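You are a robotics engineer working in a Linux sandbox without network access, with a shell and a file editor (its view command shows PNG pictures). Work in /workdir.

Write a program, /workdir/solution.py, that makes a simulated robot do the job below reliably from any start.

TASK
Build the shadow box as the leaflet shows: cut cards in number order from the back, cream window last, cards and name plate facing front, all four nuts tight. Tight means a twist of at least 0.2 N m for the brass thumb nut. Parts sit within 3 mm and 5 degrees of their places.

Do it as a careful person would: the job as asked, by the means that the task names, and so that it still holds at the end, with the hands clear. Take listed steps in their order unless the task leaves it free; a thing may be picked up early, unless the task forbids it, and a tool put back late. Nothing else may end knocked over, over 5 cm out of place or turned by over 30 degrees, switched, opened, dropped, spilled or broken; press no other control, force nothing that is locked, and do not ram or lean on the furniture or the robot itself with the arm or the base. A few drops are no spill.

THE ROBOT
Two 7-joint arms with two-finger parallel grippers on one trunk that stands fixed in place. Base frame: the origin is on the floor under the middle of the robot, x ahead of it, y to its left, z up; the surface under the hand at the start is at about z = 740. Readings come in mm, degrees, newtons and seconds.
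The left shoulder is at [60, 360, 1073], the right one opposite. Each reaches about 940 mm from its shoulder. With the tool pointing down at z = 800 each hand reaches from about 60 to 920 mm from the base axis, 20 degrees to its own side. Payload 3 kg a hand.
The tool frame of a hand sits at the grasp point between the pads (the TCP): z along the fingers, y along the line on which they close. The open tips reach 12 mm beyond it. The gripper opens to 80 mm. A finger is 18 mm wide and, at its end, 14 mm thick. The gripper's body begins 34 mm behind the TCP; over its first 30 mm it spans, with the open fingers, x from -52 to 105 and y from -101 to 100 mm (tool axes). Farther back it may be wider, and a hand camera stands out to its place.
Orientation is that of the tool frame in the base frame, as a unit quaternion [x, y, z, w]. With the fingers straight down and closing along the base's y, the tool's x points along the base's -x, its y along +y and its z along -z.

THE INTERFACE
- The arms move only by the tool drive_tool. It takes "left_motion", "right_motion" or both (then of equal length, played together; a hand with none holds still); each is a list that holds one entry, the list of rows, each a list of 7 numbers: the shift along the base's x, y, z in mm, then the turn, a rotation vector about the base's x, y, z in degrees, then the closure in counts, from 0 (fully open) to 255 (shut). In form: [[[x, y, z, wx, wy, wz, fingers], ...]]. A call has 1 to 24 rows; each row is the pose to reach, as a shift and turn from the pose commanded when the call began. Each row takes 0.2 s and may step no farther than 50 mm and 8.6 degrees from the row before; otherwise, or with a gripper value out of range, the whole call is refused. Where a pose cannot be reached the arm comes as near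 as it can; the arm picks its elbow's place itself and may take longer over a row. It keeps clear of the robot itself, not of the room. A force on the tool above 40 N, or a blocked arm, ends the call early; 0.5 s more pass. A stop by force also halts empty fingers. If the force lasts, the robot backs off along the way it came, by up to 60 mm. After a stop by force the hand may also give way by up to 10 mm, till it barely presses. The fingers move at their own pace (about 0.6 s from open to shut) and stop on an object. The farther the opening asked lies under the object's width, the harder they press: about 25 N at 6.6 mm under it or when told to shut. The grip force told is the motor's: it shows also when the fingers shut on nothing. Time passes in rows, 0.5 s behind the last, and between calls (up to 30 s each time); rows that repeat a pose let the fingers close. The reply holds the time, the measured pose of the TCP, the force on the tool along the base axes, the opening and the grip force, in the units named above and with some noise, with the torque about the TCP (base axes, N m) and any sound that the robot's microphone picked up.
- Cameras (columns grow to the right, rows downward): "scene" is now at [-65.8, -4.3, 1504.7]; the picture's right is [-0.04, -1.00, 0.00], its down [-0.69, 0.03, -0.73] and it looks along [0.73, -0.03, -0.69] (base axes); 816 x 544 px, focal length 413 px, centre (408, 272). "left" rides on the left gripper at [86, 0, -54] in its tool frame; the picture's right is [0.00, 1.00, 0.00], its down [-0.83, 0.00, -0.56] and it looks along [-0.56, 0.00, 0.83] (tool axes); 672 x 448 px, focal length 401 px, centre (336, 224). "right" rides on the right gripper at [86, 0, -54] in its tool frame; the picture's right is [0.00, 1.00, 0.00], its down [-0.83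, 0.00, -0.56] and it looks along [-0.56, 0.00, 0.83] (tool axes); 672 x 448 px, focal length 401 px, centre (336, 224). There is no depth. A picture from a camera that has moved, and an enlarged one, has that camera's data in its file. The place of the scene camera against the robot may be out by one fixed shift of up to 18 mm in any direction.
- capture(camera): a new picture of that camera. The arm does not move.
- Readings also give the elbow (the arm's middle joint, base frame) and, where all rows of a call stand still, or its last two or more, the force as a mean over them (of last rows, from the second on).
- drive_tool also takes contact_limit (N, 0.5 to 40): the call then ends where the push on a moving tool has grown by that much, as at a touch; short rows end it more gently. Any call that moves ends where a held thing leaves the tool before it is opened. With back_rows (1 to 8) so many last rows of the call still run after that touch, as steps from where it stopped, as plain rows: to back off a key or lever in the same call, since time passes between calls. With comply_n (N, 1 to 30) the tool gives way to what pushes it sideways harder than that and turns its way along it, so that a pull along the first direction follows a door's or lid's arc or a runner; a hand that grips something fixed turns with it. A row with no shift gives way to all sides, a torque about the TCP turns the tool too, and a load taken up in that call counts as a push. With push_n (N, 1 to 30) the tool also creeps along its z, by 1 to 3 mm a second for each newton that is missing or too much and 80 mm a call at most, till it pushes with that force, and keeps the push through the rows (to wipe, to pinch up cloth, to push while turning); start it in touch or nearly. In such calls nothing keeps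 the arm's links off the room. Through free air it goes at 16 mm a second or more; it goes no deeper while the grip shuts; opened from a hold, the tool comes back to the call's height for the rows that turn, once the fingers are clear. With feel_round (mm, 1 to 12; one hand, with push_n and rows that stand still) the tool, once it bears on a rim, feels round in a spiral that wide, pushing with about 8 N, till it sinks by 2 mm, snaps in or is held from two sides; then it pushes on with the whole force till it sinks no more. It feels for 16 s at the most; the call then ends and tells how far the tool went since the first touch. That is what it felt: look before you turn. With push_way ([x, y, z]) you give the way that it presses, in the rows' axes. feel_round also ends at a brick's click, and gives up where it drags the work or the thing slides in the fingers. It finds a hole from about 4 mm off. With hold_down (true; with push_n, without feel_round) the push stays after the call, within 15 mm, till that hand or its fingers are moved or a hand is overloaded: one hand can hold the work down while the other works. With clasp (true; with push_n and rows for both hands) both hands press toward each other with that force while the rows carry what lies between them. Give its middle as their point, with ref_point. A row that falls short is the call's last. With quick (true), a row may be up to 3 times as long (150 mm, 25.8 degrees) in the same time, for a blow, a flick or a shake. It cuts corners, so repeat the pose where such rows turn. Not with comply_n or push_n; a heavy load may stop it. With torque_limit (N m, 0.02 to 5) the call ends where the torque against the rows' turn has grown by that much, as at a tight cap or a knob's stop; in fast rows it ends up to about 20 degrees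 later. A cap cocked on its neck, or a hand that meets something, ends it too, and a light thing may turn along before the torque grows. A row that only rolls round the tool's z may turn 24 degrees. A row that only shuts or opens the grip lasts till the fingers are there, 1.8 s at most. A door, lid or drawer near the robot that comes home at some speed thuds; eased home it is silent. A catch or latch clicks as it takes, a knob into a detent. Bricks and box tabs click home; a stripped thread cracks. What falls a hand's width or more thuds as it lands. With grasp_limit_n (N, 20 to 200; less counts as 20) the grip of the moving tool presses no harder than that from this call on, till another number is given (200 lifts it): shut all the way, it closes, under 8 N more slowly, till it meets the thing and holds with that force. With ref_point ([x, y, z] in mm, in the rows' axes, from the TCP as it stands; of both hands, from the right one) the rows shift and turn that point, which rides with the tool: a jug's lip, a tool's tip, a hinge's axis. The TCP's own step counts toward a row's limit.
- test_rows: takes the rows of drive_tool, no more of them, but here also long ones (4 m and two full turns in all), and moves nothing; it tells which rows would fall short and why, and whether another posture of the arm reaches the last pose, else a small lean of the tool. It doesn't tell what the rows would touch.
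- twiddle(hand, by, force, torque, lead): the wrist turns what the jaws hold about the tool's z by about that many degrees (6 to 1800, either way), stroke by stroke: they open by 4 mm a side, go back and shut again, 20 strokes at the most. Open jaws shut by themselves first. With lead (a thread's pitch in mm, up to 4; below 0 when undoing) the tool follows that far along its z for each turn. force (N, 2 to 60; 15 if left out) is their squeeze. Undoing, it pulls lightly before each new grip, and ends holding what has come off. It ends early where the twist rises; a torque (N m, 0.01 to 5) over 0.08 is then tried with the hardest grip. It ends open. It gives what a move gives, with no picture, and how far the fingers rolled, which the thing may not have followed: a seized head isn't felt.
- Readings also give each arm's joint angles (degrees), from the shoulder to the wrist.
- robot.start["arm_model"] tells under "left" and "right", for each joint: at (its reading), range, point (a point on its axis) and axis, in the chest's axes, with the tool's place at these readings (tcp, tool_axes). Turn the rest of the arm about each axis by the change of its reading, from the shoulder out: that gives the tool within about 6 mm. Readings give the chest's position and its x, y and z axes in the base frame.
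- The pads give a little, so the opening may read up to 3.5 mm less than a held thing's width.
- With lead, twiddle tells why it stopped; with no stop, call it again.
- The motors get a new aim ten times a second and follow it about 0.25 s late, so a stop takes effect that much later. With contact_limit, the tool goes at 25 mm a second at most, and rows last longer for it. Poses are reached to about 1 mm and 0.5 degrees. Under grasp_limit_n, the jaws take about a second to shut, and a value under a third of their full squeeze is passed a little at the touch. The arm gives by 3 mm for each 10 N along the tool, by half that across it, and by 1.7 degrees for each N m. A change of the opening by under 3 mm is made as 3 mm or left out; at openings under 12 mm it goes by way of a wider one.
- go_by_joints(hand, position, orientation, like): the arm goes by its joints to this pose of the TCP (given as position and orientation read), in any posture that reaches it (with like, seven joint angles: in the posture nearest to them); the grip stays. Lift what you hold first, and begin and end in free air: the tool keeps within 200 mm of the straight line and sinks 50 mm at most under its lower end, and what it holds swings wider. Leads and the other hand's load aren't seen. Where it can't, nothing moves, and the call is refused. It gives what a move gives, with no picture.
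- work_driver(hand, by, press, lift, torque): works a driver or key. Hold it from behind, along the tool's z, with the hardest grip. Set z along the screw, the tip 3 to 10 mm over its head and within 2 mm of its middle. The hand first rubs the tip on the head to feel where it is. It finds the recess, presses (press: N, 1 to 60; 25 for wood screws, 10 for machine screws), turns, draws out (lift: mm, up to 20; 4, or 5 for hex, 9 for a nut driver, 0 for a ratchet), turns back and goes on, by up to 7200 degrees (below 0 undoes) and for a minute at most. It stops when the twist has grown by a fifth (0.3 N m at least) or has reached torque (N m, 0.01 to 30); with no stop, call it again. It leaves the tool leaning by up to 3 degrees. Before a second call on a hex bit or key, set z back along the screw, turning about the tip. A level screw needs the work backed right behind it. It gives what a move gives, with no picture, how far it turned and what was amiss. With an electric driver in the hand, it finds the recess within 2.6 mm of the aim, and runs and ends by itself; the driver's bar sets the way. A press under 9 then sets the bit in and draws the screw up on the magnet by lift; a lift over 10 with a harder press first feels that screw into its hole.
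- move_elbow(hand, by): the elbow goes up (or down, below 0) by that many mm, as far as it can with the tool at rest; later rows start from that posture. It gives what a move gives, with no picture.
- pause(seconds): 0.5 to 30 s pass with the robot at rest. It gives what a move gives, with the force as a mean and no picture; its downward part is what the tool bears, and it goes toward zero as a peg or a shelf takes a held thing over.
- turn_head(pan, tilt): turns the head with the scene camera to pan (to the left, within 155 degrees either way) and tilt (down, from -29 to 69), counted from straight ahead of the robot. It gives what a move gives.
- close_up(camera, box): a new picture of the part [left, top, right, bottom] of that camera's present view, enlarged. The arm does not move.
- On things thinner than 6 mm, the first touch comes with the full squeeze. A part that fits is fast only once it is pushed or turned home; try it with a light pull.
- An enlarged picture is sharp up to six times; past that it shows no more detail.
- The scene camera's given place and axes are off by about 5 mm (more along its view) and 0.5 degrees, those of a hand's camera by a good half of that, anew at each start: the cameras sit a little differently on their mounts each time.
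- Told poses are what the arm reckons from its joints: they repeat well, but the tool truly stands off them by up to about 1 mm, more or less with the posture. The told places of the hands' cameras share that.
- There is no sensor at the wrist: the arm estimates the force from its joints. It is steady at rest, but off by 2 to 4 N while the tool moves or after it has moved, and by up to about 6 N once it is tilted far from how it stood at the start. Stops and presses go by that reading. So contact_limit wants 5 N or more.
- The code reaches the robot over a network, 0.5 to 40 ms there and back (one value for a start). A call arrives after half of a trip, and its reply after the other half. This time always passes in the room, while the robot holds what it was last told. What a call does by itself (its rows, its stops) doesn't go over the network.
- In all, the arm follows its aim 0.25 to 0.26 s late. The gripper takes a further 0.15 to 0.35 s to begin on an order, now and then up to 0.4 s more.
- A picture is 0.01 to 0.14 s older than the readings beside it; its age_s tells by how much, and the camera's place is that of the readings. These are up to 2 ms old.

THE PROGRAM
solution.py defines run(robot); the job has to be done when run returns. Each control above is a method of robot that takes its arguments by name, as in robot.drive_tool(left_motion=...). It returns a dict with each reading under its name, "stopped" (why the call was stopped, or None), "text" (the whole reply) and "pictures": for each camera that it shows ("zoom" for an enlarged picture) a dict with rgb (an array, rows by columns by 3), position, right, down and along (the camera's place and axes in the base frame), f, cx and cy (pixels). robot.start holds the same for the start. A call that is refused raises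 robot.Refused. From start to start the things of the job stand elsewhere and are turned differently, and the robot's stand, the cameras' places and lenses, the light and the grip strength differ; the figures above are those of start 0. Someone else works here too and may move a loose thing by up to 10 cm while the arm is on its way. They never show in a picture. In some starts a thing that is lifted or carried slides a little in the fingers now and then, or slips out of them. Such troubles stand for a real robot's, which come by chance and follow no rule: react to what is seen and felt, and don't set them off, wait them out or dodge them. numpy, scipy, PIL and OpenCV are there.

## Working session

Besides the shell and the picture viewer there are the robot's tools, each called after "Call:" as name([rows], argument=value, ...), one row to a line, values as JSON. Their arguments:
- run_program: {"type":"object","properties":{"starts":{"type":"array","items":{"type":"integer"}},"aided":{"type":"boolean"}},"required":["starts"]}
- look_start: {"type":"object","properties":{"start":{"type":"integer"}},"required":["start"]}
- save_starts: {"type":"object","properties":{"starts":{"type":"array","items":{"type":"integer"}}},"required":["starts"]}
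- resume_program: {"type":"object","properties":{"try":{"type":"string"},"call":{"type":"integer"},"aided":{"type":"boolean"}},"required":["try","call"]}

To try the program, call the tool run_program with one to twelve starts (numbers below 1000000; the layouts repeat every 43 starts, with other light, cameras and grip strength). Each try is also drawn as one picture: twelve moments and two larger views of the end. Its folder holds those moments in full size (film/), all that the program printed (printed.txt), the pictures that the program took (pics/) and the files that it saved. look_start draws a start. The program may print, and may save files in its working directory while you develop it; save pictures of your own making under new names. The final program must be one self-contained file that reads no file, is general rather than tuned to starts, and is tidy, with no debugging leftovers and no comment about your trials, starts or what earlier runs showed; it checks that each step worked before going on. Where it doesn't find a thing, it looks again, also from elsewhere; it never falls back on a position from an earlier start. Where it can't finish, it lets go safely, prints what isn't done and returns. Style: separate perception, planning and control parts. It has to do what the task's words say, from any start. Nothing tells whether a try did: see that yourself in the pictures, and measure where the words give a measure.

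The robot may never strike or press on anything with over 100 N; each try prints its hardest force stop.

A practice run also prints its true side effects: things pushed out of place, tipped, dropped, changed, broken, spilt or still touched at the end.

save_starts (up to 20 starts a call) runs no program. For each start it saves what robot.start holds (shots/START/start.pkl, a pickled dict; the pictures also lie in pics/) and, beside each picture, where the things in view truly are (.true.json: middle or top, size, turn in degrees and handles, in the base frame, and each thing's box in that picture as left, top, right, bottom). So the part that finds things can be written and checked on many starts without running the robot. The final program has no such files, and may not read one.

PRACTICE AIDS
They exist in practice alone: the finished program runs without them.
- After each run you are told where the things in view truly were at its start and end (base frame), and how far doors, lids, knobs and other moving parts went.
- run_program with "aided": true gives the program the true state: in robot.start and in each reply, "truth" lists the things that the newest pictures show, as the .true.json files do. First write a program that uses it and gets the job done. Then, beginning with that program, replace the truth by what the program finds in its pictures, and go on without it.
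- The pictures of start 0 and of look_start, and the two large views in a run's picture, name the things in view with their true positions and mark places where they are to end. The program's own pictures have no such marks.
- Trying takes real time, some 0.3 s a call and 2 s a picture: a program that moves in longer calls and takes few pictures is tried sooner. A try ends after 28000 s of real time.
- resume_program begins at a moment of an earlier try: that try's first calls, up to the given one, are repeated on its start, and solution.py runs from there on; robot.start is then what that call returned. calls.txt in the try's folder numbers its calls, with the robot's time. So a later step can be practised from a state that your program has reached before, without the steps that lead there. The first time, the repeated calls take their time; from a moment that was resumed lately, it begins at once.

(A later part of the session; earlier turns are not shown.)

```bash
cd /workdir && cat knurl_dev.py | cut -c1-220; for r in 031_start4 032_start4 033_start4; do echo "--- $r"; cut -c1-170 runs/$r/printed.txt | tail -45; done
```

```text
def knurl(b,h,nut):
    r=P.r.close_up(camera=h.name,box=[256,310,424,422]); pic=r['pictures']['zoom']
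    v=View(pic,b.cameras.mounts[h.name],(0.4,0.4,0.4,0.04,0.04,0.04),[])
    body=Body(nut.shape,twist(*nut.pose[:3,3])); snap([v],body,(3,3,2,0,0,0),0.5)
    s,=fit([v],[body.expect(body.pose,(1,1,1,0.01,0.01,0.01))],reaches=(1.0,0.6,0.3,0.2))
    eye=apply(inv(body.pose),v.pose[:3,3]); a0=math.degrees(math.atan2(eye[1],eye[0]))
    ang=a0+np.arange(-40,40,0.2); pts=np.array([np.c_[12.85*np.cos(np.radians(ang)),12.85*np.sin(np.radians(ang)),np.full(len(ang),z)] for z in np.arange(5,10.1,0.25)])
    prof=v.sample(v.project(apply(body.pose,pts))).mean(0)
    g=norm(gaussian_filter1d(prof,2,axis=0,order=1),axis=1); g=np.sqrt(g)
    z=((g-g.mean())*np.hanning(len(g))*np.exp(1j*np.radians(ang*72))).sum()
    return math.degrees(np.angle(z))/72, abs(z)/g.sum(), s, pic
class Knurl:
    def __init__(s,b,h,nut): s.a=(b,h,nut); s.total=0; s.last=knurl(*s.a)[0]
    def __call__(s,mid):
        p,q,sh,pic=knurl(*s.a); d=(s.last-p-mid+2.5)%5-2.5+mid; s.total+=d; s.last=p
        return f'nut {d:5.2f} total {s.total:6.2f} q {q:.2f} {sh:.2f}'
--- 031_start4
[549.6  -3.8 896.4] -119.1
shut                   t=843 j7=-119 nut -0.03 total  -0.03 q 0.17 0.98 [549.7  -3.8 896.4]
slow 6                 t=844 j7=-113 nut  0.08 total   0.05 q 0.16 1.00 [549.9  -3.9 896.4]
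slow 6                 t=846 j7=-108 nut  0.06 total   0.11 q 0.15 0.98 [549.6  -3.7 896.4]
slow 6                 t=847 j7=-102 nut  0.01 total   0.12 q 0.15 1.00 [549.4  -3.6 896.4]
slow 6                 t=848 j7=-96 nut  0.13 total   0.25 q 0.15 0.98 [549.4  -3.5 896.4]
slow 6                 t=849 j7=-91 nut  0.20 total   0.45 q 0.16 0.97 [549.1  -3.4 896.4]
slow 6                 t=851 j7=-85 nut  0.13 total   0.58 q 0.15 0.97 [549.3  -3.6 896.4]
fast slip 80           t=852 j7=-10 nut  0.09 total   0.67 q 0.21 0.97 [549.6  -3.8 896.4]
fast slip 80           t=854 j7=66 nut  0.12 total   0.79 q 0.23 1.00 [549.5  -3.3 896.3]
  back                 t=858 j7=-118 nut  0.05 total   0.85 q 0.19 0.94 [549.3  -4.  896.4]
impact 39              t=860 j7=18 nut  0.52 total   1.36 q 0.16 0.95 [550.   -3.8 895.6]
impact 39              t=866 j7=16 nut  0.37 total   1.73 q 0.16 0.96 [549.9  -4.3 895.7]
impact 39              t=872 j7=16 nut  0.49 total   2.22 q 0.19 0.96 [549.9  -4.4 895.8]
impact 39              t=878 j7=16 nut  0.23 total   2.45 q 0.17 0.96 [549.9  -4.4 895.6]
impact 39              t=883 j7=16 nut  0.24 total   2.69 q 0.17 0.99 [550.2  -5.1 895.8]
impact 39              t=889 j7=17 nut  1.25 total   3.93 q 0.21 1.00 [550.5  -4.6 895.7]
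impact 60              t=896 j7=39 nut  0.80 total   4.73 q 0.17 0.97 [550.6  -4.9 896.5]
impact 60              t=902 j7=39 nut  0.21 total   4.94 q 0.17 1.00 [549.3  -4.6 896.5]
impact 60              t=909 j7=38 nut  0.55 total   5.50 q 0.19 0.98 [550.1  -4.7 896.7]
impact 60              t=915 j7=39 nut  0.24 total   5.74 q 0.17 0.99 [549.9  -4.9 895.6]
refused 70 row 1 steps farther than a row can; nothing moved
refused 48 row 1 steps farther than a row can; nothing moved
quick 25.5             t=924 j7=-16 nut  0.06 total   5.79 q 0.20 0.98 [550.7  -4.8 896.4]
quick 25.5             t=930 j7=-16 nut  0.26 total   6.06 q 0.21 1.00 [551.   -4.5 896.4]
quick 25.5             t=935 j7=-16 nut  0.13 total   6.19 q 0.20 0.98 [550.8  -4.7 896.5]
quick 25.5             t=941 j7=-16 nut  0.68 total   6.87 q 0.19 0.97 [551.2  -4.2 896.4]
--- 032_start4
[549.   -4.4 896.2] -119.0
12 [255, 255, 146, 146] 5.3s None t=849 j7=86 nut  1.57 total   1.57 q 0.29 0.98 [549.7  -4.1 895.7]
12 [255, 146] 5.8s None t=861 j7=85 nut  1.43 total   3.00 q 0.26 0.99 [549.6  -4.1 895.6]
23 [255, 255, 146, 146] 3.4s None t=870 j7=75 nut  0.30 total   3.30 q 0.26 0.97 [549.7  -3.7 895.6]
23 [255, 127] 3.4s None t=879 j7=75 nut  0.61 total   3.90 q 0.25 0.95 [549.5  -3.8 896.1]
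6 [255, 255, 146] 5.9s None t=891 j7=-49 nut  0.63 total   4.53 q 0.17 1.00 [549.7  -3.9 896. ]
12 [255, 255, 146, 146] 5.8s None t=900 j7=85 nut  0.71 total   5.24 q 0.27 0.99 [549.6  -3.6 895.7]
12 [255, 146] 5.9s None t=912 j7=86 nut  0.47 total   5.71 q 0.28 0.95 [549.5  -4.1 895.2]
23 [255, 255, 146, 146] 3.5s None t=922 j7=74 nut  0.53 total   6.24 q 0.26 1.00 [549.8  -3.8 895.4]
23 [255, 127] 3.4s None t=931 j7=75 nut  0.78 total   7.02 q 0.28 0.94 [549.9  -3.4 895.7]
6 [255, 255, 146] 5.8s None t=942 j7=-50 nut  0.37 total   7.39 q 0.18 1.00 [549.8  -3.5 895.5]
12 [255, 255, 146, 146] 5.8s None t=952 j7=86 nut  0.23 total   7.62 q 0.27 0.99 [549.3  -3.4 895.5]
12 [255, 146] 5.8s None t=964 j7=85 nut  0.84 total   8.46 q 0.28 0.98 [549.9  -3.8 895.6]
23 [255, 255, 146, 146] 3.0s None t=973 j7=75 nut  0.49 total   8.95 q 0.26 1.00 [549.6  -4.4 895.9]
23 [255, 127] 3.4s None t=982 j7=75 nut  0.92 total   9.87 q 0.26 0.96 [549.6  -3.6 896. ]
6 [255, 255, 146] 3.3s stopped in row 14 (right hand): the held thing left the tool; the commanded pose is now the measured one t=991 j7=-107 nut  0.49 total  10.36 q 0.1
--- 033_start4
[564 t=953] twiddle (np.float64(292.08354272361976), 38) (292.0, None) force [-0.3 -1.1 -0.5] at [549.5  -3.3 892.3] roll -42.8
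[568 t=956] grip [(24.8, 19.4)]
[587 t=975] try_nut -0.060 20.1 at [549.7  -3.7 893.2] roll -13.0
[588 t=1008] STOPPED twiddle the twist at the wrist rose to the torque asked for [379.8, 500.2, 1000.2] [549.3, -3.9, 893.2]
[588 t=1008] twiddle ['fingers rolled: 153.0', 'strokes: 5', 'stopped: the twist at the wrist rose to the torque asked for']
[588 t=1008] twiddle (180, 38) (153.0, 'the twist at the wrist rose to the torque asked for') force [-1.   0.7 -1.5] at [549.3  -3.9 893.2] roll -39.1
[592 t=1012] grip [(25.2, 20.0)]
[611 t=1031] try_nut 0.077 19.9 at [549.2  -3.3 893.5] roll -12.6
[615 t=1038] cinch at [549.3  -3.9 893.6] roll 84.4
    nut  1.42 total   1.42 q 0.29 0.99
[619 t=1046] cinch at [549.3  -3.3 893.3] roll 91.8
    nut  0.99 total   2.42 q 0.25 0.97
[623 t=1054] cinch at [549.5  -3.7 893.7] roll 91.8
    nut  0.51 total   2.92 q 0.27 0.99
[627 t=1062] cinch at [549.6  -3.6 893.7] roll 91.9
    nut  0.36 total   3.28 q 0.25 1.00
[631 t=1070] cinch at [549.8  -3.7 893.3] roll 91.9
    nut  1.33 total   4.61 q 0.26 0.97
[635 t=1078] cinch at [549.8  -3.9 893.5] roll 92.3
    nut  0.09 total   4.70 q 0.25 0.99
[639 t=1086] cinch at [548.9  -3.4 893.2] roll 91.8
    nut  0.40 total   5.10 q 0.26 0.99
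[643 t=1094] cinch at [549.5  -3.5 894. ] roll 92.5
    nut  0.35 total   5.46 q 0.28 0.99
[647 t=1102] cinch at [549.1  -3.6 893.8] roll 91.6
    nut  0.10 total   5.56 q 0.27 1.00
[651 t=1110] cinch at [549.3  -3.6 893.9] roll 92.1
    nut  0.11 total   5.67 q 0.27 1.00
[655 t=1118] cinch at [549.4  -3.5 893.5] roll 92.1
    nut  1.60 total   7.27 q 0.28 0.99
[659 t=1126] cinch at [549.6  -3.6 893.4] roll 92.1
    nut  0.22 total   7.49 q 0.28 0.99
[663 t=1134] cinch at [549.3  -3.7 893.6] roll 91.8
    nut  0.35 total   7.83 q 0.28 0.99
[666 t=1138] grip [(25.2, 20.3)]
[685 t=1157] try_nut 0.040 19.9 at [548.9  -3.6 893.2] roll -3.4
[687 t=1159] grip [(24.8, 20.4)]
[706 t=1178] try_nut 0.049 20.0 at [548.9  -3.5 893.3] roll 15.2
[708 t=1180] grip [(25.2, 19.7)]
[727 t=1199] try_nut -0.007 20.1 at [549.2  -3.5 893.6] roll 34.3
[732 t=1202] measure ['0731_scene', '0732_right'] sway [ 0.14 -0.16  0.27] [0.16 0.23 0.34]
       nut 1 0.97 [-0.43  0.15  0.29 -0.05 -0.09  0.  ]
       base 0.93 [-0.83  0.39  0.    0.    0.   -0.23]
       left side 0.93 [ 0.14  0.5  -0.12 -0.   -0.18 -0.24]
       right side 0.97 [ 0.59 -0.15 -0.12  0.11  0.19 -0.21]
```

```bash
cd /workdir && for r in 027_start26 028_start26 029_start26 034_start18 034_start24 035_start18 036_start24; do echo "--- $r"; wc -l runs/$r/printed.txt; grep -v -E "measure|track|^       |feel" runs/$r/printed.txt | cut -c1-190 | tail -22; done
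```

```text
--- 027_start26
28 runs/027_start26/printed.txt
   push [ 573.7 -280.7  895.7] [-2.9, 0.0, 13.6] [-0.12, 0.44, -0.13] 24.8 32.9 None
   push [ 573.8 -280.7  895.5] [-3.3, -0.1, 15.3] [-0.1, 0.45, -0.13] 24.8 33.0 None
   push [ 574.6 -280.7  894.2] [-2.5, -0.5, 15.1] [-0.06, 0.36, -0.24] 24.8 32.8 None
   push [ 575.  -280.6  892.2] [-3.5, -1.7, 15.2] [0.12, 0.23, -0.16] 24.8 32.8 None
back [ 573.8 -281.   895.6] [1.3, 0.0, -1.4] [-0.11, 0.26, -0.13] 38.9 0.0 None
grip 20 [ 573.8 -280.6  896.1] [0.3, -0.2, -0.3] [0.08, 0.08, -0.06] 25.0 19.9 None
   push [ 573.8 -280.6  896.1] [-0.6, -0.7, 1.9] [-0.02, 0.06, -0.15] 25.0 19.9 None
   push [ 573.8 -280.6  896.1] [-2.0, -0.8, 6.4] [0.06, 0.09, -0.15] 25.0 19.5 None
   push [ 573.9 -280.6  895.9] [-2.9, -0.8, 8.5] [0.04, 0.08, -0.15] 25.0 19.7 None
   push [ 574.3 -280.6  894.1] [-3.3, -0.7, 9.2] [-0.05, 0.07, -0.14] 25.2 19.9 None
   push [ 574.7 -280.6  892.8] [-1.6, 0.2, 9.7] [-0.25, 0.25, -0.1] 25.0 19.6 None
   push [ 574.8 -280.6  892.4] [0.4, 2.4, 9.9] [-0.18, 0.23, -0.04] 25.0 19.6 None
   push [ 574.9 -280.7  891. ] [0.2, 1.6, 11.2] [-0.09, 0.26, -0.09] 25.0 19.3 None
back [ 573.7 -281.3  896.1] [0.4, 0.4, -0.4] [-0.07, 0.08, -0.06] 39.1 0.1 None
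over [ 574.  -280.6  907.5] [0.7, -0.3, -1.3] [0.16, 0.18, -0.17] 16.9 0.0 None
touch [ 574.2 -280.7  903.2] [1.6, 1.0, -0.4] [-0.2, 0.31, 0.02] 16.9 0.0 stopped in row 4 (right hand): the force on the tool changed by as much as was asked; the commanded pose now lies on
press [ 574.6 -280.6  902.9] [-7.8, -1.5, 28.6] [-0.08, 0.26, 0.02] 16.9 0.0 None
roll 0.30 15.8 [ 576.2 -280.5  903. ] [-3.5, -0.3, 26.7] [-0.15, 0.31, 0.02] 16.9 0.1 None
roll 0.25 15.7 [ 576.6 -281.4  902.9] [-0.1, -1.7, 24.6] [-0.24, 0.31, 0.1] 17.5 1.1 None
roll 0.20 15.8 [ 576.6 -281.6  903. ] [0.6, -1.2, 25.4] [-0.23, 0.18, 0.05] 17.6 2.0 None
roll 0.20 16.2 [ 576.2 -281.6  903.1] [0.8, -0.2, 1.6] [-0.07, 0.24, -0.09] 16.9 0.0 None
roll 0.15 16.0 [ 576.4 -281.3  902.9] [2.0, 0.9, 0.8] [-0.2, 0.35, -0.13] 16.9 0.0 None
--- 028_start26
33 runs/028_start26/printed.txt
asked 14 [ 573.5 -280.8  895.6] 4.2 [1.4, 1.9, 0.0] [-0.06, 0.19, -0.03] 24.8 33.1 None
asked 8 [ 573.5 -280.8  895.6] 4.1 [1.5, 1.6, -0.1] [-0.03, 0.2, -0.04] 24.8 32.8 None
asked 2 [ 573.5 -280.8  895.6] 4.1 [2.0, 1.6, -0.7] [-0.33, 0.12, -0.21] 24.8 33.2 None
pic 0 [ 573.5 -280.8  895.6] 4.1 [1.7, 1.7, -0.6] [-0.18, 0.15, -0.11] 38.9 0.0 None
tw [ 574.  -280.7  895.4] -25.7 [0.9, 0.6, -0.1] [-0.07, 0.17, -0.16] 38.9 0.0 None
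.1]
right_elbow: [205.1, -362.0, 1365.9]
chest position: [0.1, 0.1, 1073.0]
chest axes: [[1.0, 0.0, 0.0], [0.0, 1.0, 0.0], [0.0, 0.0, 1.0]]
head pan, tilt: [-7.9, 42.9]
fingers rolled: 30.0
strokes: 1
pic 1 [ 574.1 -280.9  895.5] 3.9 [-0.1, 1.6, -1.2] [-0.2, 0.14, -0.05] 38.9 0.0 None
impact [ 574.2 -281.1  895.3] -66.0 [1.9, 0.1, -1.3] [-0.13, -0.02, 0.06] 24.8 32.9 None
impact [ 574.  -280.7  895.6] -66.2 [1.0, 1.6, -1.3] [0.02, 0.08, -0.1] 24.8 33.2 None
pic 2 [ 573.9 -281.1  895.8] 3.9 [1.1, 0.3, -0.1] [-0.09, 0.23, -0.19] 38.9 0.0 None
impact [ 574.3 -281.3  895.4] -66.2 [0.7, 0.5, -0.8] [-0.16, 0.2, 0.06] 24.8 33.5 None
impact [ 574.  -280.8  895.4] -66.2 [2.2, 0.8, -1.6] [0.17, -0.09, -0.01] 24.5 33.3 None
pic 3 [ 573.9 -280.7  895.5] 3.6 [0.8, 0.7, -1.0] [0.0, 0.15, -0.14] 39.4 0.1 None
impact [ 574.1 -281.1  895.6] -66.2 [1.7, 0.8, -1.4] [0.11, -0.01, -0.05] 24.7 33.0 None
impact [ 574.3 -281.1  895.6] -66.3 [1.6, 1.0, -1.3] [-0.22, 0.03, 0.08] 24.7 33.4 None
pic 4 [ 574.4 -280.7  895.9] 3.6 [0.9, 1.1, -1.9] [-0.11, 0.09, -0.02] 39.6 0.0 None
--- 029_start26
64 runs/029_start26/printed.txt
hand   3.3 nut  0.03 total  -5.96 q 0.23 1.00 -0.06 25.4 20.6
G33 nut -0.03 total  -5.99 q 0.23 1.00
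hand   2.9 nut  0.07 total  -5.92 q 0.21 1.00 0.04 25.0 33.3
hand   2.9 nut  0.07 total  -5.84 q 0.22 0.99 0.01 24.8 33.2
hand   3.0 nut  0.04 total  -5.80 q 0.22 1.00 0.02 24.8 32.5
hand   3.2 nut  0.13 total  -5.67 q 0.21 1.00 0.14 24.8 33.3
hand   3.0 nut  1.45 total  -4.22 q 0.21 1.00 0.23 24.7 32.8
hand   2.8 nut  2.20 total  -2.02 q 0.20 1.00 0.19 24.7 32.7
hand   2.8 nut  1.95 total  -0.07 q 0.20 1.00 0.3 24.7 33.0
hand   3.2 nut  1.79 total   1.71 q 0.21 1.00 0.11 24.5 33.0
hand   3.2 nut  0.11 total   1.83 q 0.21 1.00 0.12 24.7 32.8
hand   3.1 nut  0.09 total   1.92 q 0.21 1.00 0.16 24.8 33.1
hand   2.8 nut  0.08 total   2.00 q 0.21 0.99 0.07 24.5 32.5
hand   2.9 nut  0.02 total   2.03 q 0.21 1.00 -0.04 24.7 33.2
hand   3.0 nut  0.18 total   2.21 q 0.22 1.00 0.09 24.8 33.1
hand   2.6 nut  0.12 total   2.32 q 0.22 1.00 0.04 24.8 33.0
hand   3.3 nut  0.21 total   2.53 q 0.23 1.00 0.27 24.8 33.2
hand   2.7 nut  0.57 total   3.10 q 0.23 1.00 0.21 24.8 33.5
hand   3.3 nut  0.20 total   3.30 q 0.22 1.00 0.1 25.0 32.6
hand   3.2 nut  0.19 total   3.49 q 0.22 1.00 0.12 25.0 33.2
hand   3.1 nut -0.03 total   3.46 q 0.23 1.00 -0.01 25.0 33.1
hand   3.1 nut  0.08 total   3.54 q 0.22 1.00 0.04 24.8 32.9
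--- 034_start18
576 runs/034_start18/printed.txt
[630 t=1590] cinch at [440.2 -76.7 893.9] roll 92.6
[634 t=1598] cinch at [440.  -76.7 893.8] roll 92.3
[638 t=1607] cinch at [440.4 -76.4 894.2] roll 91.9
[642 t=1614] cinch at [440.2 -77.1 894. ] roll 91.5
[648 t=1619] MARK install18
[648 t=1619] ===== return_rack
[655 t=1631] STOPPED drive_tool stopped in row 3 (left hand): the force on the tool passed its limit at 40 N (the readings are from after the  [575.4, 263.2, 759.6] [379.8, -500.3, 1000.4]
Trying again: the rack is not back in its place.
[659 t=1638] SETBACK the rack is not back in its place
[668 t=1648] STOPPED drive_tool stopped in row 4 (left hand): the force on the tool passed its limit at 40 N (the readings are from after the  [579.8, 263.6, 758.9] [379.6, -500.4, 1000.5]
Trying again: the rack is not back in its place.
[672 t=1654] SETBACK the rack is not back in its place
[681 t=1664] STOPPED drive_tool stopped in row 4 (left hand): the force on the tool passed its limit at 40 N (the readings are from after the  [583.6, 262.4, 758.8] [379.6, -500.3, 1000.5]
Trying again: the rack is not back in its place.
[685 t=1670] SETBACK the rack is not back in its place
[694 t=1680] STOPPED drive_tool stopped in row 4 (left hand): the force on the tool passed its limit at 40 N (the readings are from after the  [587.1, 262.9, 760.4] [379.5, -500.3, 1000.5]
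Trying again: the rack is not back in its place.
[698 t=1687] SETBACK the rack is not back in its place
[707 t=1697] STOPPED drive_tool stopped in row 4 (left hand): the force on the tool passed its limit at 40 N (the readings are from after the  [590.5, 263.5, 759.5] [379.6, -500.1, 1000.6]
[711 t=1703] GAVE UP the rack is not back in its place
[712 t=1703] SETBACK the rack is not back in its place
[715 t=1705] SETBACK the rack is not back in its place
--- 034_start24
544 runs/034_start24/printed.txt
[502 t=1163] cinch at [469.8  47.9 898.6] roll 91.3
[508 t=1168] MARK install17
[508 t=1168] ===== install18 nut 4
[516 t=1178] grip [(24.8, 31.0)]
[524 t=1188] STOPPED drive_tool stopped in row 2 (right hand): the force on the tool changed by as much as was asked; the commanded pose now l [380.0, 500.2, 999.4] [471.7, -125.6, 898.5]
[525 t=1189] STOPPED drive_tool stopped in row 1 (right hand): the force on the tool changed by as much as was asked; the commanded pose now l [380.0, 500.1, 999.4] [471.7, -125.6, 898.5]
[527 t=1190] grip [(24.8, 31.1)]
[528 t=1254] twiddle ['stops so far: 1, the hardest at 80 N', 'fingers rolled: 1100.0', 'strokes: 7']
[528 t=1254] twiddle (np.float64(2639.4666860545385), 38) (1100.0, None) force [ 3.3 -2.5 -1. ] at [ 470.5 -124.9  896.4] roll 99.7
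[530 t=1316] twiddle ['stops so far: 1, the hardest at 80 N', 'fingers rolled: 900.0', 'strokes: 6']
[530 t=1316] twiddle (np.float64(1539.4666860545385), 38) (900.0, None) force [ 1.2 -2.2 -0.7] at [ 468.6 -124.   895.2] roll 100.8
[532 t=1342] STOPPED twiddle the twist at the wrist rose to the torque asked for [380.0, 500.2, 999.4] [468.1, -124.9, 895.5]
[532 t=1342] twiddle ['stops so far: 1, the hardest at 80 N', 'fingers rolled: 135.0', 'strokes: 3', 'stopped: the twist at the wrist rose to the torque asked for']
[532 t=1342] twiddle (np.float64(639.4666860545385), 38) (135.0, 'the twist at the wrist rose to the torque asked for') force [ 1.2 -1.5 -1.7] at [ 468.1 -124.9  895.5] roll 41.6
[537 t=1350] cinch at [ 468.1 -124.8  895.3] roll 86.3
[541 t=1358] cinch at [ 467.8 -124.8  895.6] roll 92.0
[547 t=1363] MARK install18
[547 t=1363] ===== return_rack
[548 t=1363] MARK return_rack
[548 t=1363] ===== inspect
[551 t=1368] MARK inspect
[551 t=1368] BUILT
--- 035_start18
43 runs/035_start18/printed.txt
    [792.  167.8 769.1] [792.22 168.89 768.7 ] [-0.9 -1.3  2.4] 0.1 None
    [798.4 167.8 768.7] [798.22 168.89 768.7 ] [-0.7 -1.8  2.3] 0.1 None
    [804.  167.7 769.1] [804.22 168.89 768.7 ] [-0.5 -2.8  2.5] 0.0 None
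    [808.6 167.6 768.4] [810.22 168.89 768.7 ] [-0.6 -4.   2.2] 0.0 None
[100 t=168] drive_tool ['left hand out of reach, approached as far as the arm can: row 2 (row 2: the arm is stretched; short by 4.0 mm and 0.0 degrees)']
    [809.  167.6 768.7] [813.22 168.89 768.7 ] [-2.4 -3.8  2. ] 0.1 None
    [809.5 168.4 770.4] [809.5 168.4 770.4] [-1.1 -3.8  1.3] 0.2 the left hand fell short
push
    [628.5 269.9 767.1] [627.86 269.77 767.  ] [-0.8  1.2  1.2] 0.2 None
    [638.3 269.8 767.2] [637.86 269.77 767.  ] [-0.5  0.1  1.6] 0.1 None
    [641.6 270.5 767. ] [640.86 269.77 767.  ] [-0.3  0.3  1.6] 0.0 None
    [644.7 269.8 767.2] [643.86 269.77 767.  ] [-0.6  0.   1.7] 0.1 None
    [647.1 269.5 766.8] [646.86 269.77 767.  ] [-0.3  0.4  2.1] 0.0 None
    [650.  270.3 766.7] [649.86 269.77 767.  ] [-0.9  1.5  2.8] 0.0 None
    [652.8 269.8 766.8] [652.86 269.77 767.  ] [-3.7  1.1  2.8] 0.1 None
    [654.  270.1 766.5] [655.86 269.77 767.  ] [-8.1  1.2  2.3] 0.1 None
    [657.  270.  766.6] [658.86 269.77 767.  ] [-8.2  0.9  2.1] 0.1 None
    [659.7 270.2 766.2] [661.86 269.77 767.  ] [-8.4  1.   2.3] 0.1 None
    [663.1 270.  766.7] [664.86 269.77 767.  ] [-7.6  0.1  1.7] 0.0 None
    [667.  269.4 767.5] [667.86 269.77 767.  ] [-7.   0.8  0.8] 0.1 None
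    [668.9 269.3 766.4] [670.86 269.77 767.  ] [-7.1  1.3  0.8] 0.0 None
    [671.9 269.5 766.5] [673.86 269.77 767.  ] [-6.4  0.9  0.8] 0.1 None
--- 036_start24
34 runs/036_start24/printed.txt
[447.  -39.7 797.9] [ -0.23 -24.13   0.23] [ 1.4  0.5 -1.5] [ 344.1 -457.  1200.9] [-33.8, 61.2, 70.7, 137.3, -109.6, 62.1, 110.6] None
time: 514.7
left_position: [379.9, 500.3, 999.6]
left_orientation: [-0.001, 1.0, 0.0, 0.0]
left_ft_force: [0.6, 0.0, 1.4]
left_moment: [0.06, 0.14, 0.14]
left_gripper_width: 12.2
left_gripper_force: 0.1
left_joint angles: [-53.4, -34.4, 31.0, 158.9, 21.2, 53.4, -40.1]
left_elbow: [22.9, 238.0, 1374.1]
right_position: [444.8, -39.6, 790.5]
right_orientation: [-0.001, 0.961, 0.003, 0.277]
right_ft_force: [2.2, -1.0, 0.2]
right_moment: [0.03, 0.16, 0.14]
right_gripper_width: 68.8
right_gripper_force: 30.6
right_joint angles: [-31.0, 59.4, 68.4, 139.3, -119.1, 64.5, 119.0]
right_elbow: [346.0, -442.0, 1207.9]
right joints allow a turn about the tool's z of: [0.0, -340.0]
chest position: [-0.1, -0.3, 1073.2]
chest axes: [[1.0, 0.0, 0.0], [0.0, 1.0, 0.0001], [0.0, -0.0001, 1.0]]
head pan, tilt: [-7.9, 43.0]
```

```bash
cd /workdir && for r in 020 021 022 023 024 025; do echo "--- $r"; wc -l < runs/${r}_start26/printed.txt; grep -v -E "measure|track|^       |feel|_position|orientation|_ft_|_moment|gripper|joint|elbow|chest|head pan|time:" runs/${r}_start26/printed.txt | cut -c1-170 | tail -42; done
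```

```text
--- 020
22
[397 t=537] opening 25.0
[400 t=539] MARK aimed
[404 t=545] over [ 574.86 -280.3   892.13   -0.19   -0.03   -0.32] [ 574.82 -280.62  892.      0.      0.     -0.22] [   0.6    -0.16   13.87  127.2  -127.2    -0.24]
[405 t=546] STOPPED drive_tool stopped in row 4 (right hand): the force on the tool changed by as much as was asked; the commanded pose now lies on the row's line, as far
[405 t=546] drive_tool ["stopped in row 4 (right hand): the force on the tool changed by as much as was asked; the commanded pose now lies on the row's line, as far along
[405 t=546] left stopped in row 4 (right hand): the force on the tool changed by as much as was asked; the commanded pose now lies on the row's line, as far along as the 
[405 t=546] MARK touch
[408 t=597] twiddle ['fingers rolled: 720.0', 'strokes: 6']
[408 t=597] [ 574.9  -279.9   899.2  -126.84  127.56    0.9 ] [ 2.3  1.2 -0.4]
[411 t=597] MARK t720
[412 t=639] twiddle ['fingers rolled: 720.0', 'strokes: 5']
[412 t=639] [ 575.2  -280.2   897.4  -127.94 -125.79   -1.08] [0.5 0.5 0.1]
[415 t=639] MARK t1440
--- 021
56
[416 t=708] STOPPED twiddle the twist at the wrist rose to the torque asked for
[416 t=708] twiddle ['fingers rolled: 756.0', 'strokes: 7', 'stopped: the twist at the wrist rose to the torque asked for']
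[416 t=708] [ 574.1  -281.    895.9   -67.53  166.48    0.72] [ 1.  -0.4 -1. ]
left_mean force: [-1.29, -0.15, 1.56]
right_mean force: [1.02, -0.43, -1.0]
fingers rolled: 756.0
strokes: 7
stopped: the twist at the wrist rose to the torque asked for
[419 t=708] MARK tight
[420 t=744] twiddle ['fingers rolled: 360.0', 'strokes: 4']
[420 t=744] [ 574.4  -280.5   895.8   -68.46  166.22    0.9 ] [ 0.1  1.7 -0.3]
left_mean force: [-0.55, -0.64, 1.7]
right_mean force: [0.03, 1.66, -0.4]
fingers rolled: 360.0
strokes: 4
--- 022
26
[420 t=710] -5 -130.9 [ 574.  -280.7  895.8] [-0.03, 0.28, 0.02] [1.4, 0.9, -0.6] 39.8 0.1
[421 t=711] -5 -125.9 [ 573.9 -280.9  895.9] [-0.19, 0.15, -0.07] [1.4, 1.8, -1.0] 39.8 0.1
[422 t=712] 3 -128.8 [ 573.9 -280.8  895.9] [-0.04, 0.08, -0.06] [0.1, 1.1, -1.2] 39.8 0.1
[423 t=713] 3 -131.8 [ 574.  -280.9  895.9] [-0.15, 0.12, -0.15] [0.1, 0.9, 1.1] 39.8 0.1
[424 t=714] 3 -135.0 [ 574.  -281.   895.9] [-0.15, 0.3, 0.04] [1.8, 1.1, -0.7] 39.8 0.0
[425 t=715] 3 -137.8 [ 574.  -281.   895.9] [-0.1, 0.22, -0.1] [1.1, 0.5, 0.0] 39.8 0.0
[426 t=717] 0 -137.8 [ 573.9 -280.9  896.1] [-0.19, 0.12, -0.07] [0.1, 1.1, 0.0] 24.5 32.6
[427 t=718] 0 -137.8 [ 573.9 -280.9  896.1] [-0.18, 0.14, -0.07] [0.1, 1.1, 0.3] 24.3 32.5
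[428 t=719] 0 -137.8 [ 573.9 -281.   896.1] [-0.2, 0.15, -0.06] [0.1, 1.4, 0.2] 24.3 33.1
[429 t=720] 3 -140.7 [ 574.  -281.1  896.8] [-0.03, 0.0, 0.01] [-1.1, 1.3, 0.8] 24.3 32.7
[430 t=721] 3 -143.6 [ 574.1 -281.   896.9] [-0.02, 0.22, 0.0] [1.0, 1.1, 2.1] 24.3 33.0
[431 t=722] 3 -146.8 [ 574.1 -281.1  896.9] [-0.33, 0.09, -0.01] [1.9, 1.5, 1.6] 24.3 33.1
[432 t=724] 3 -149.9 [ 573.9 -281.1  897. ] [-0.12, 0.37, 0.11] [1.5, 1.8, 3.2] 24.5 33.3
[433 t=725] 3 -152.5 [ 573.8 -281.2  897. ] [0.01, 0.19, 0.05] [1.0, 0.8, 2.5] 24.5 33.1
[434 t=726] 3 -155.3 [ 573.8 -281.1  897. ] [-0.31, -0.08, -0.03] [0.0, 1.1, 1.2] 24.5 33.0
[435 t=727] 3 -158.6 [ 573.9 -281.1  897. ] [0.04, 0.13, 0.21] [-0.2, 0.7, 1.9] 24.7 32.7
[436 t=728] 3 -161.2 [ 573.9 -281.   897. ] [0.11, 0.14, 0.07] [1.0, 0.0, 2.2] 24.7 33.3
[437 t=729] 3 -164.5 [ 573.8 -281.   897. ] [-0.16, 0.19, 0.17] [0.5, 2.5, 2.6] 24.7 32.5
[438 t=730] 3 -167.7 [ 573.7 -281.1  897. ] [-0.27, 0.13, -0.07] [0.1, 1.1, 1.9] 24.8 32.9
[439 t=732] 3 -170.7 [ 573.7 -281.   897. ] [-0.22, 0.15, -0.06] [1.6, 0.7, 1.4] 24.7 33.0
[440 t=733] 3 -173.7 [ 573.6 -281.   897. ] [-0.19, 0.25, -0.19] [1.5, 0.0, 2.9] 24.7 33.0
[441 t=734] 3 -176.7 [ 573.6 -281.   897. ] [-0.05, 0.11, 0.08] [0.5, 1.6, 1.9] 24.7 33.3
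[442 t=735] 3 -179.7 [ 573.6 -281.   897. ] [-0.18, 0.14, -0.09] [0.3, 1.8, 2.8] 24.5 32.9
[([505.0, -193.0, 814.0], -90.0)]
[444 t=736] 0 -179.7 [ 573.9 -281.1  895.6] [0.02, 0.3, 0.02] [1.5, 0.0, -0.2] 39.4 0.1
[445 t=737] 0 -179.7 [ 573.9 -281.1  895.7] [0.01, 0.3, 0.01] [1.5, 0.1, -0.2] 39.4 0.0
--- 023
22
[420 t=711] -160 {} turned -160.1 [ 573.7 -281.2  895.8] [-0.16, 0.23, -0.18] [1.0, 0.9, -0.8] 39.8 0.1
[421 t=712] 20 {'torque_limit': 0.1} turned 1.8 [ 573.7 -281.   895.7] [-0.24, 0.21, -0.08] [1.7, 0.5, -1.7] 39.8 0.0
[422 t=715] 20 {'torque_limit': 0.15} turned 20.0 [ 573.3 -280.8  895.4] [-0.18, 0.09, -0.05] [0.2, 1.1, -0.4] 39.8 0.0
[423 t=717] 20 {'torque_limit': 0.2} turned 19.8 [ 573.4 -280.9  895.6] [-0.05, 0.19, -0.12] [1.2, 0.2, -1.8] 39.8 0.2
[424 t=720] 20 {'torque_limit': 0.25} turned 19.9 [ 573.3 -281.3  895.6] [-0.07, 0.11, -0.07] [0.9, 0.7, -0.9] 39.8 0.1
[425 t=722] 20 {'torque_limit': 0.3} turned 20.2 [ 573.4 -281.2  895.8] [-0.05, 0.18, -0.08] [0.8, 1.5, -0.4] 39.8 0.1
[426 t=725] -77.3867825209016 {} turned -77.4 [ 573.2 -280.7  895.8] [-0.16, 0.21, -0.14] [0.9, 1.0, -1.2] 39.8 0.0
[427 t=726] 0 {} turned 0.0 [ 574.1 -280.7  895.8] [0.04, 0.07, 0.02] [-0.8, 1.9, -1.1] 24.8 33.0
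[428 t=727] 0 {} turned -0.0 [ 574.1 -280.7  895.8] [0.1, 0.08, 0.01] [-0.5, 1.5, -1.5] 24.8 33.1
[430 t=728] 20 {'torque_limit': 0.2} turned 0.3 [ 574.2 -280.7  895.9] [0.11, 0.21, -0.13] [0.4, 0.1, -1.3] 24.8 33.1
[432 t=729] 20 {'torque_limit': 0.3} turned 1.2 [ 574.2 -280.7  895.9] [-0.08, 0.11, -0.17] [0.2, 0.8, -0.9] 25.0 33.4
[434 t=733] 20 {'torque_limit': 0.3} turned 19.4 [ 574.  -280.7  895.8] [-0.23, 0.33, 0.15] [1.7, 0.2, -0.6] 24.7 32.6
[436 t=736] 20 {'torque_limit': 0.4} turned 20.1 [ 574.  -280.7  895.7] [-0.01, 0.32, 0.18] [2.6, 0.4, 0.7] 24.8 33.3
[438 t=738] 20 {'torque_limit': 0.4} turned 20.5 [ 574.  -280.6  895.7] [-0.3, 0.24, 0.0] [1.6, 1.7, -0.9] 24.8 32.6
[440 t=742] 20 {'torque_limit': 0.5} turned 19.5 [ 574.  -280.4  895.8] [-0.31, 0.2, 0.12] [2.8, 1.3, -0.5] 24.5 32.6
[442 t=744] 20 {'torque_limit': 0.6} turned 20.1 [ 574.1 -280.3  895.8] [-0.09, 0.42, 0.06] [2.4, 0.0, -0.1] 25.0 32.8
[444 t=747] 20 {'torque_limit': 0.8} turned 20.0 [ 574.2 -280.6  895.8] [-0.24, 0.22, 0.21] [-1.2, 1.4, 1.4] 24.7 33.1
[([505.0, -193.0, 814.0], -90.0)]
[447 t=748] 0 {} turned 0.4 [ 574.2 -280.6  895.8] [-0.26, 0.27, 0.0] [1.6, 1.6, -1.1] 39.6 0.0
--- 024
49
[424 t=714] 2 {} turned 2.0 [ 574.  -280.9  895.6] [-0.11, 0.02, 0.04] 25.0 32.6
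[426 t=715] 2 {} turned 2.0 [ 574.  -280.8  895.6] [-0.23, 0.36, 0.09] 25.0 33.1
[428 t=716] 2 {} turned 1.7 [ 574.1 -280.7  895.6] [-0.09, 0.18, 0.17] 25.0 33.3
[430 t=717] 2 {} turned 2.4 [ 574.1 -280.6  895.6] [-0.04, 0.3, -0.02] 25.0 33.2
[432 t=719] 40 {} turned 39.8 [ 574.2 -280.7  895.5] [0.12, 0.2, 0.07] 24.8 32.6
[434 t=720] 2 {} turned 2.0 [ 574.3 -280.7  895.5] [0.04, 0.26, 0.06] 25.0 33.0
[436 t=721] 2 {} turned 2.1 [ 574.3 -280.7  895.5] [0.06, 0.34, 0.05] 25.0 32.9
[438 t=722] 2 {} turned 2.2 [ 574.3 -280.7  895.5] [0.09, 0.12, 0.07] 25.0 32.8
[440 t=725] 120 {} turned 120.3 [ 574.  -281.   895.2] [-0.1, 0.08, -0.14] 24.7 33.2
[442 t=726] 2 {} turned 2.0 [ 573.9 -281.2  895.3] [-0.08, 0.07, 0.01] 24.7 33.0
[444 t=727] 2 {} turned 1.7 [ 573.9 -281.2  895.4] [-0.11, 0.12, 0.09] 24.8 33.0
[446 t=728] 2 {} turned 1.7 [ 573.9 -281.2  895.5] [-0.01, 0.11, 0.13] 24.8 32.8
[448 t=730] 0 {} turned 0.5 [ 573.9 -281.2  895.3] [-0.05, 0.13, -0.13] 38.9 0.3
[449 t=731] 0 {} turned 0.0 [ 573.9 -281.2  895.3] [-0.05, 0.15, -0.21] 24.8 33.6
[450 t=732] 0 {} turned 0.0 [ 573.9 -281.2  895.3] [-0.09, 0.16, -0.11] 24.8 33.2
[451 t=733] 12 {'torque_limit': 0.25} turned 0.7 [ 573.9 -281.1  895.3] [-0.14, 0.32, -0.07] 24.8 32.6
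[452 t=734] 0 {} turned -0.0 [ 573.9 -281.1  895.4] [-0.11, 0.36, -0.03] 38.9 0.1
[453 t=736] 0 {} turned 0.0 [ 573.9 -281.1  895.4] [-0.19, 0.34, -0.02] 24.8 32.7
[454 t=736] 0 {} turned 0.0 [ 573.9 -281.1  895.4] [-0.09, 0.35, 0.08] 24.8 33.0
[455 t=738] 12 {'torque_limit': 0.3} turned 2.8 [ 573.9 -281.   895.3] [-0.07, 0.21, 0.01] 24.8 32.5
[456 t=739] 0 {} turned 0.0 [ 574.  -281.   895.4] [-0.16, 0.14, -0.03] 38.9 0.1
[457 t=740] 0 {} turned 0.0 [ 573.9 -281.   895.4] [-0.19, 0.11, -0.07] 24.8 32.9
[458 t=741] 0 {} turned 0.0 [ 573.9 -281.   895.4] [-0.22, 0.13, -0.05] 24.8 32.7
[459 t=743] 12 {'torque_limit': 0.35} turned 11.7 [ 574.  -280.8  895.3] [-0.01, 0.15, 0.05] 25.0 33.1
[460 t=744] 0 {} turned 0.5 [ 574.  -280.8  895.4] [-0.06, 0.16, -0.07] 39.1 0.0
[461 t=746] 0 {} turned -0.0 [ 574.  -280.8  895.4] [0.0, 0.26, -0.05] 24.8 33.2
[462 t=746] 0 {} turned 0.0 [ 574.  -280.8  895.4] [-0.06, 0.11, 0.0] 24.8 32.9
[463 t=749] 12 {'torque_limit': 0.4} turned 11.2 [ 574.2 -280.7  895.3] [-0.18, -0.02, 0.02] 24.7 33.1
[464 t=750] 0 {} turned 0.5 [ 574.2 -280.7  895.3] [-0.04, 0.11, -0.14] 38.7 0.1
[465 t=752] 0 {} turned 0.0 [ 574.2 -280.6  895.4] [0.07, 0.17, -0.17] 24.7 33.1
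[466 t=753] 0 {} turned 0.0 [ 574.2 -280.6  895.4] [-0.21, 0.01, -0.15] 24.7 33.0
[467 t=756] 12 {'torque_limit': 0.3} turned 12.0 [ 574.5 -280.6  895.2] [0.16, 0.3, 0.07] 24.5 32.9
[468 t=757] 0 {} turned 0.0 [ 574.5 -280.6  895.2] [0.05, 0.22, -0.06] 39.4 0.1
[469 t=758] 0 {} turned 0.1 [ 574.5 -280.6  895.2] [0.23, 0.32, -0.11] 24.5 32.8
[470 t=759] 0 {} turned 0.0 [ 574.5 -280.6  895.2] [0.08, 0.26, -0.17] 24.5 33.0
[471 t=761] 12 {'torque_limit': 0.35} turned 7.0 [ 574.2 -280.7  895.2] [-0.02, 0.06, -0.13] 24.8 32.9
[472 t=762] 0 {} turned -0.2 [ 574.1 -280.8  895.2] [-0.03, -0.04, -0.11] 38.9 0.0
[473 t=763] 0 {} turned 0.0 [ 574.1 -280.7  895.2] [-0.14, -0.06, -0.18] 24.8 32.7
[474 t=764] 0 {} turned 0.0 [ 574.1 -280.8  895.2] [0.04, 0.02, 0.04] 24.8 32.6
[475 t=765] 12 {'torque_limit': 0.25} turned 1.2 [ 574.2 -280.7  895.2] [0.04, 0.19, -0.17] 24.8 32.8
[([505.0, -193.0, 814.0], -90.0)]
[477 t=766] 0 {} turned 0.0 [ 574.2 -280.7  895.2] [-0.11, 0.13, -0.12] 38.9 0.1
--- 025
7
2 130 [(0.15, 'free', 16.2, 0.0), (0.11, 'free', 15.8, -0.01), (0.07, 'free', 15.8, -0.13), (0.03, 'stop', 4.9, -0.11), (0.07, 'stop', 3.3, -0.08), (0.11, 'stop', 5.9, 0.
2 255 [(0.35, 'stop', 11.1, -0.21), (0.41, 'free', 15.5, 0.12), (0.35, 'stop', 14.6, -0.16), (0.41, 'free', 15.6, 0.1), (0.35, 'free', 15.8, 0.17), (0.29, 'free', 15.8, 0
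8 130 [(0.15, 'free', 48.3, -0.07), (0.11, 'free', 48.3, -0.17), (0.07, 'stop', 39.4, -0.05), (0.11, 'free', 48.3, -0.08), (0.07, 'stop', 30.3, -0.06), (0.11, 'free', 48.
8 255 [(0.35, 'stop', 15.1, 0.04), (0.41, 'free', 47.4, 0.08), (0.35, 'free', 47.8, 0.07), (0.29, 'stop', 9.3, -0.3), (0.35, 'stop', 26.6, -0.05), (0.41, 'free', 47.8, -0
23 130 [(0.15, 'free', 115.3, -0.11), (0.11, 'free', 115.3, -0.03), (0.07, 'stop', 34.0, 0.08), (0.11, 'free', 115.7, 0.0), (0.07, 'stop', 37.2, -0.02), (0.11, 'stop', 35
23 255 [(0.35, 'stop', 82.7, 0.02), (0.41, 'free', 115.0, 0.01), (0.35, 'stop', 12.5, 0.05), (0.41, 'free', 114.3, 0.35), (0.35, 'free', 115.0, 0.04), (0.29, 'stop', 41.1
[([505.0, -192.0, 814.0], -91.0)]
```

```bash
cd /workdir && head -8 runs/027_start26/printed.txt | cut -c1-170; echo ---; head -14 runs/028_start26/printed.txt | cut -c1-170; echo ---; head -44 runs/029_start26/printed.txt | cut -c1-120; for r in 027 029; do echo "--- $r"; sed -n '/^def run(robot)/,$p' runs/${r}_start26/solution.py | tail -32 | cut -c1-230; done
```

```text
grip 200 [ 573.7 -280.7  895.7] [2.4, 1.1, -0.7] [0.03, 0.44, -0.01] 24.8 33.2 None
   push [ 573.7 -280.7  895.7] [1.9, 0.9, 1.5] [-0.25, 0.36, -0.19] 24.8 33.1 None
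   push [ 573.7 -280.7  895.7] [0.3, 0.3, 6.4] [-0.05, 0.45, -0.17] 24.8 32.8 None
   push [ 573.7 -280.7  895.7] [-0.8, 0.2, 8.9] [-0.08, 0.46, -0.1] 24.8 32.7 None
   push [ 573.7 -280.7  895.7] [-2.9, 0.0, 13.6] [-0.12, 0.44, -0.13] 24.8 32.9 None
   push [ 573.8 -280.7  895.5] [-3.3, -0.1, 15.3] [-0.1, 0.45, -0.13] 24.8 33.0 None
   push [ 574.6 -280.7  894.2] [-2.5, -0.5, 15.1] [-0.06, 0.36, -0.24] 24.8 32.8 None
   push [ 575.  -280.6  892.2] [-3.5, -1.7, 15.2] [0.12, 0.23, -0.16] 24.8 32.8 None
---
grip 30 [ 573.6 -280.7  895.7] 4.1 [2.1, 1.8, -0.3] [-0.23, 0.28, -0.2] 24.8 32.6 None
grip 45 [ 573.6 -280.7  895.7] 4.1 [2.4, 1.2, -0.1] [0.08, 0.39, -0.09] 24.8 33.1 None
grip 70 [ 573.6 -280.7  895.7] 4.0 [2.1, 1.5, -0.1] [-0.26, 0.3, -0.16] 24.8 32.6 None
grip 120 [ 573.6 -280.7  895.7] 4.0 [2.7, 0.9, -0.3] [-0.14, 0.3, -0.26] 24.8 33.0 None
grip 199 [ 573.6 -280.7  895.7] 3.9 [2.3, 0.9, -0.3] [0.12, 0.37, -0.11] 24.8 33.1 None
grip 200 [ 573.6 -280.7  895.7] 3.9 [2.5, 0.9, -0.2] [0.01, 0.33, -0.2] 24.8 33.1 None
asked 25 [ 573.5 -280.7  895.7] 3.9 [2.3, 1.2, -0.2] [-0.09, 0.34, -0.11] 25.4 2.6 None
asked 24 [ 573.5 -280.7  895.7] 3.8 [2.3, 1.3, -0.2] [-0.19, 0.32, -0.17] 25.0 18.3 None
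asked 22 [ 573.5 -280.7  895.7] 4.4 [1.6, 1.7, -0.5] [-0.18, 0.14, -0.07] 25.0 19.2 None
asked 20 [ 573.5 -280.7  895.6] 4.2 [2.1, 1.3, -0.7] [-0.25, 0.11, -0.23] 24.8 26.2 None
asked 18 [ 573.5 -280.8  895.6] 4.2 [1.5, 1.8, 0.0] [-0.05, 0.18, -0.04] 24.8 32.8 None
asked 14 [ 573.5 -280.8  895.6] 4.2 [1.4, 1.9, 0.0] [-0.06, 0.19, -0.03] 24.8 33.1 None
asked 8 [ 573.5 -280.8  895.6] 4.1 [1.5, 1.6, -0.1] [-0.03, 0.2, -0.04] 24.8 32.8 None
asked 2 [ 573.5 -280.8  895.6] 4.1 [2.0, 1.6, -0.7] [-0.33, 0.12, -0.21] 24.8 33.2 None
---
hand  -2.4 nut -2.34 total  -2.34 q 0.25 0.99 -0.07 24.8 33.8
hand  -3.1 nut -3.05 total  -5.39 q 0.24 1.00 -0.32 24.8 33.1
hand  -3.2 nut -3.20 total  -8.59 q 0.24 0.99 -0.27 24.8 33.2
hand  -2.8 nut -2.89 total -11.48 q 0.22 0.99 -0.22 24.8 33.2
hand  -3.0 nut -2.99 total -14.47 q 0.22 1.00 -0.32 24.8 32.9
hand  -3.1 nut -3.07 total -17.55 q 0.21 1.00 -0.05 24.8 32.4
hand  -3.3 nut -3.20 total -20.75 q 0.19 0.99 -0.06 24.8 33.5
hand  -2.9 nut -2.96 total -23.71 q 0.20 1.00 0.06 24.8 32.8
hand  -3.1 nut -3.23 total -26.94 q 0.18 0.97 -0.03 24.8 33.0
hand  -2.8 nut -2.73 total -29.67 q 0.17 0.99 -0.09 24.8 32.8
hand  -3.1 nut -3.09 total -32.76 q 0.17 0.99 -0.13 24.8 33.1
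hand  -3.2 nut -3.13 total -35.89 q 0.17 1.00 0.05 24.8 33.4
hand  -2.8 nut -2.86 total -38.75 q 0.19 0.97 -0.08 24.8 33.2
hand  -3.1 nut -3.02 total -41.77 q 0.17 0.99 -0.09 24.8 33.2
hand  -3.0 nut -3.21 total -44.98 q 0.15 0.99 -0.03 24.8 32.9
hand  -3.0 nut -2.94 total -47.92 q 0.16 1.00 0.02 24.8 32.3
G20 nut  0.02 total -47.90 q 0.15 0.99
hand   2.9 nut  2.77 total -45.13 q 0.16 1.00 -0.13 25.0 19.3
hand   3.0 nut  3.03 total -42.10 q 0.18 1.00 -0.14 25.0 19.3
hand   3.2 nut  3.09 total -39.02 q 0.15 1.00 -0.17 25.0 19.2
hand   2.8 nut  2.90 total -36.12 q 0.18 1.00 -0.22 25.0 19.1
hand   3.2 nut  3.18 total -32.94 q 0.18 1.00 -0.09 25.0 19.8
hand   3.0 nut  3.02 total -29.91 q 0.18 1.00 -0.17 25.0 18.7
hand   2.8 nut  2.72 total -27.19 q 0.18 1.00 -0.08 25.0 19.5
hand   2.9 nut  2.85 total -24.34 q 0.18 1.00 -0.04 25.0 19.2
hand   3.1 nut  2.46 total -21.88 q 0.16 1.00 0.08 25.0 19.7
hand   3.0 nut  2.20 total -19.67 q 0.20 0.99 -0.15 25.0 19.4
hand   2.8 nut  1.95 total -17.72 q 0.19 1.00 -0.11 25.0 19.5
hand   3.0 nut  1.85 total -15.87 q 0.22 1.00 0.07 25.0 18.8
hand   3.1 nut  2.63 total -13.24 q 0.23 1.00 0.08 24.8 18.7
hand   3.0 nut  2.44 total -10.80 q 0.23 1.00 0.0 24.8 19.2
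hand   2.9 nut  2.27 total  -8.53 q 0.26 0.99 -0.13 24.8 18.9
hand   3.1 nut  1.95 total  -6.58 q 0.25 1.00 0.13 24.8 18.7
hand   2.9 nut -0.04 total  -6.62 q 0.25 1.00 -0.01 24.8 19.1
hand   3.2 nut  0.14 total  -6.48 q 0.24 1.00 0.05 25.0 19.0
hand   3.0 nut  0.05 total  -6.43 q 0.27 1.00 0.11 25.0 18.9
hand   3.0 nut -0.02 total  -6.45 q 0.26 0.99 -0.05 24.8 18.5
hand   3.0 nut  0.12 total  -6.33 q 0.25 1.00 -0.03 25.0 19.6
hand   3.1 nut  0.01 total  -6.33 q 0.25 1.00 0.03 25.0 19.6
hand   2.8 nut  0.22 total  -6.11 q 0.24 1.00 0.03 25.0 19.2
hand   2.8 nut  0.07 total  -6.04 q 0.24 0.97 -0.01 25.2 19.8
hand   3.1 nut  0.05 total  -5.99 q 0.23 0.99 -0.05 25.4 20.9
hand   3.3 nut  0.03 total  -5.96 q 0.23 1.00 -0.06 25.4 20.6
G33 nut -0.03 total  -5.99 q 0.23 1.00
--- 027
def run(robot):
    b=begin(robot,'021_start26/mark_tight.pkl'); a=b.arms; h=a.right
    R=robot
    def go(z=0,d=0,c=255,n=1,hold=0,**k):
        rows=[[0,0,z*(i+1)/n,0,0,-d*(i+1)/n,c] for i in range(n)]
        r=R.drive_tool(right_motion=[rows+rows[-1:]*hold],**k); h0=heading(h.pose); h.read(r)
        return r,round(wrap(h0-heading(h.pose)),1)
    def show(tag,r): print(tag,h.pose[:3,3],r['right_ft_force'],r['right_moment'],r['right_gripper_width'],r['right_gripper_force'],r['stopped'],flush=True)
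    c=int(255*(1-39/80))
    r,_=go(0,0,255,2); r,_=go(0,0,255,2); r,_=go(0,0,c,2)
    go(0,-140,c,8)
    for lim in (200,20):
        r,_=go(0,0,255,2,grasp_limit_n=lim); r,_=go(0,0,255,3); show(f'grip {lim}',r)
        for i in range(7):
            r,_=go(-1.5,0,255); show('   push',r)
        go(0,0,c,2); r,_=go(10.5,0,c); show('back',r)
    go(0,0,c,1,grasp_limit_n=200)
    # tips on the top face
    go(12,0,c,2); t=int(255*(1-17/80)); r,_=go(0,0,t,3); show('over',r)
    r,_=go(-8,0,t,4,contact_limit=6); show('touch',r)
    r,_=go(0,0,t,8,push_n=28); show('press',r)
    lim=0.3; out=[]
    for i in range(7):
        r,d=go(0,16,t,4,torque_limit=lim); show(f'roll {lim:.2f} {d}',r)
        lim+=0.05 if r['stopped'] else -0.05
        go(10,0,t,1); go(-10,0,t,2)
    P.close_up(camera='right',box=[256,310,424,422])
    go(20,0,t,2)
--- 029
def run(robot):
    b=begin(robot,'021_start26/mark_tight.pkl'); a=b.arms; h=a.right
    R=robot
    def go(z=0,d=0,c=255,n=1,hold=0,**k):
        rows=[[0,0,z*(i+1)/n,0,0,-d*(i+1)/n,c] for i in range(n)]
        r=R.drive_tool(right_motion=[rows+rows[-1:]*hold],**k); h0=heading(h.pose); h.read(r)
        return r,round(wrap(h0-heading(h.pose)),1)
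    c=int(255*(1-39/80))
    nut=b.bench.nuts[1]; nut.put(b.bench.base,BOX_NUTS[1],SEATED)
    go(0,-140,c,8); go(0,0,255,2); go(0,0,255,2)
    K=Knurl(b,h,nut)
    def steps(n,d):
        for i in range(n):
            r,t=go(0,d,255); print(f'hand {t:5.1f}',K(d/2),r['right_moment'][2],r['right_gripper_width'],r['right_gripper_force'],flush=True)
    steps(16,-3)
    go(0,0,c,2); go(0,0,255,2,grasp_limit_n=20); go(0,0,255,4); print('G20',K(0))
    steps(26,3)
    go(0,0,c,2); go(0,0,255,2,grasp_limit_n=200); go(0,0,255,4); print('G33',K(0))
    steps(20,3)
    go(0,0,c,2)
```

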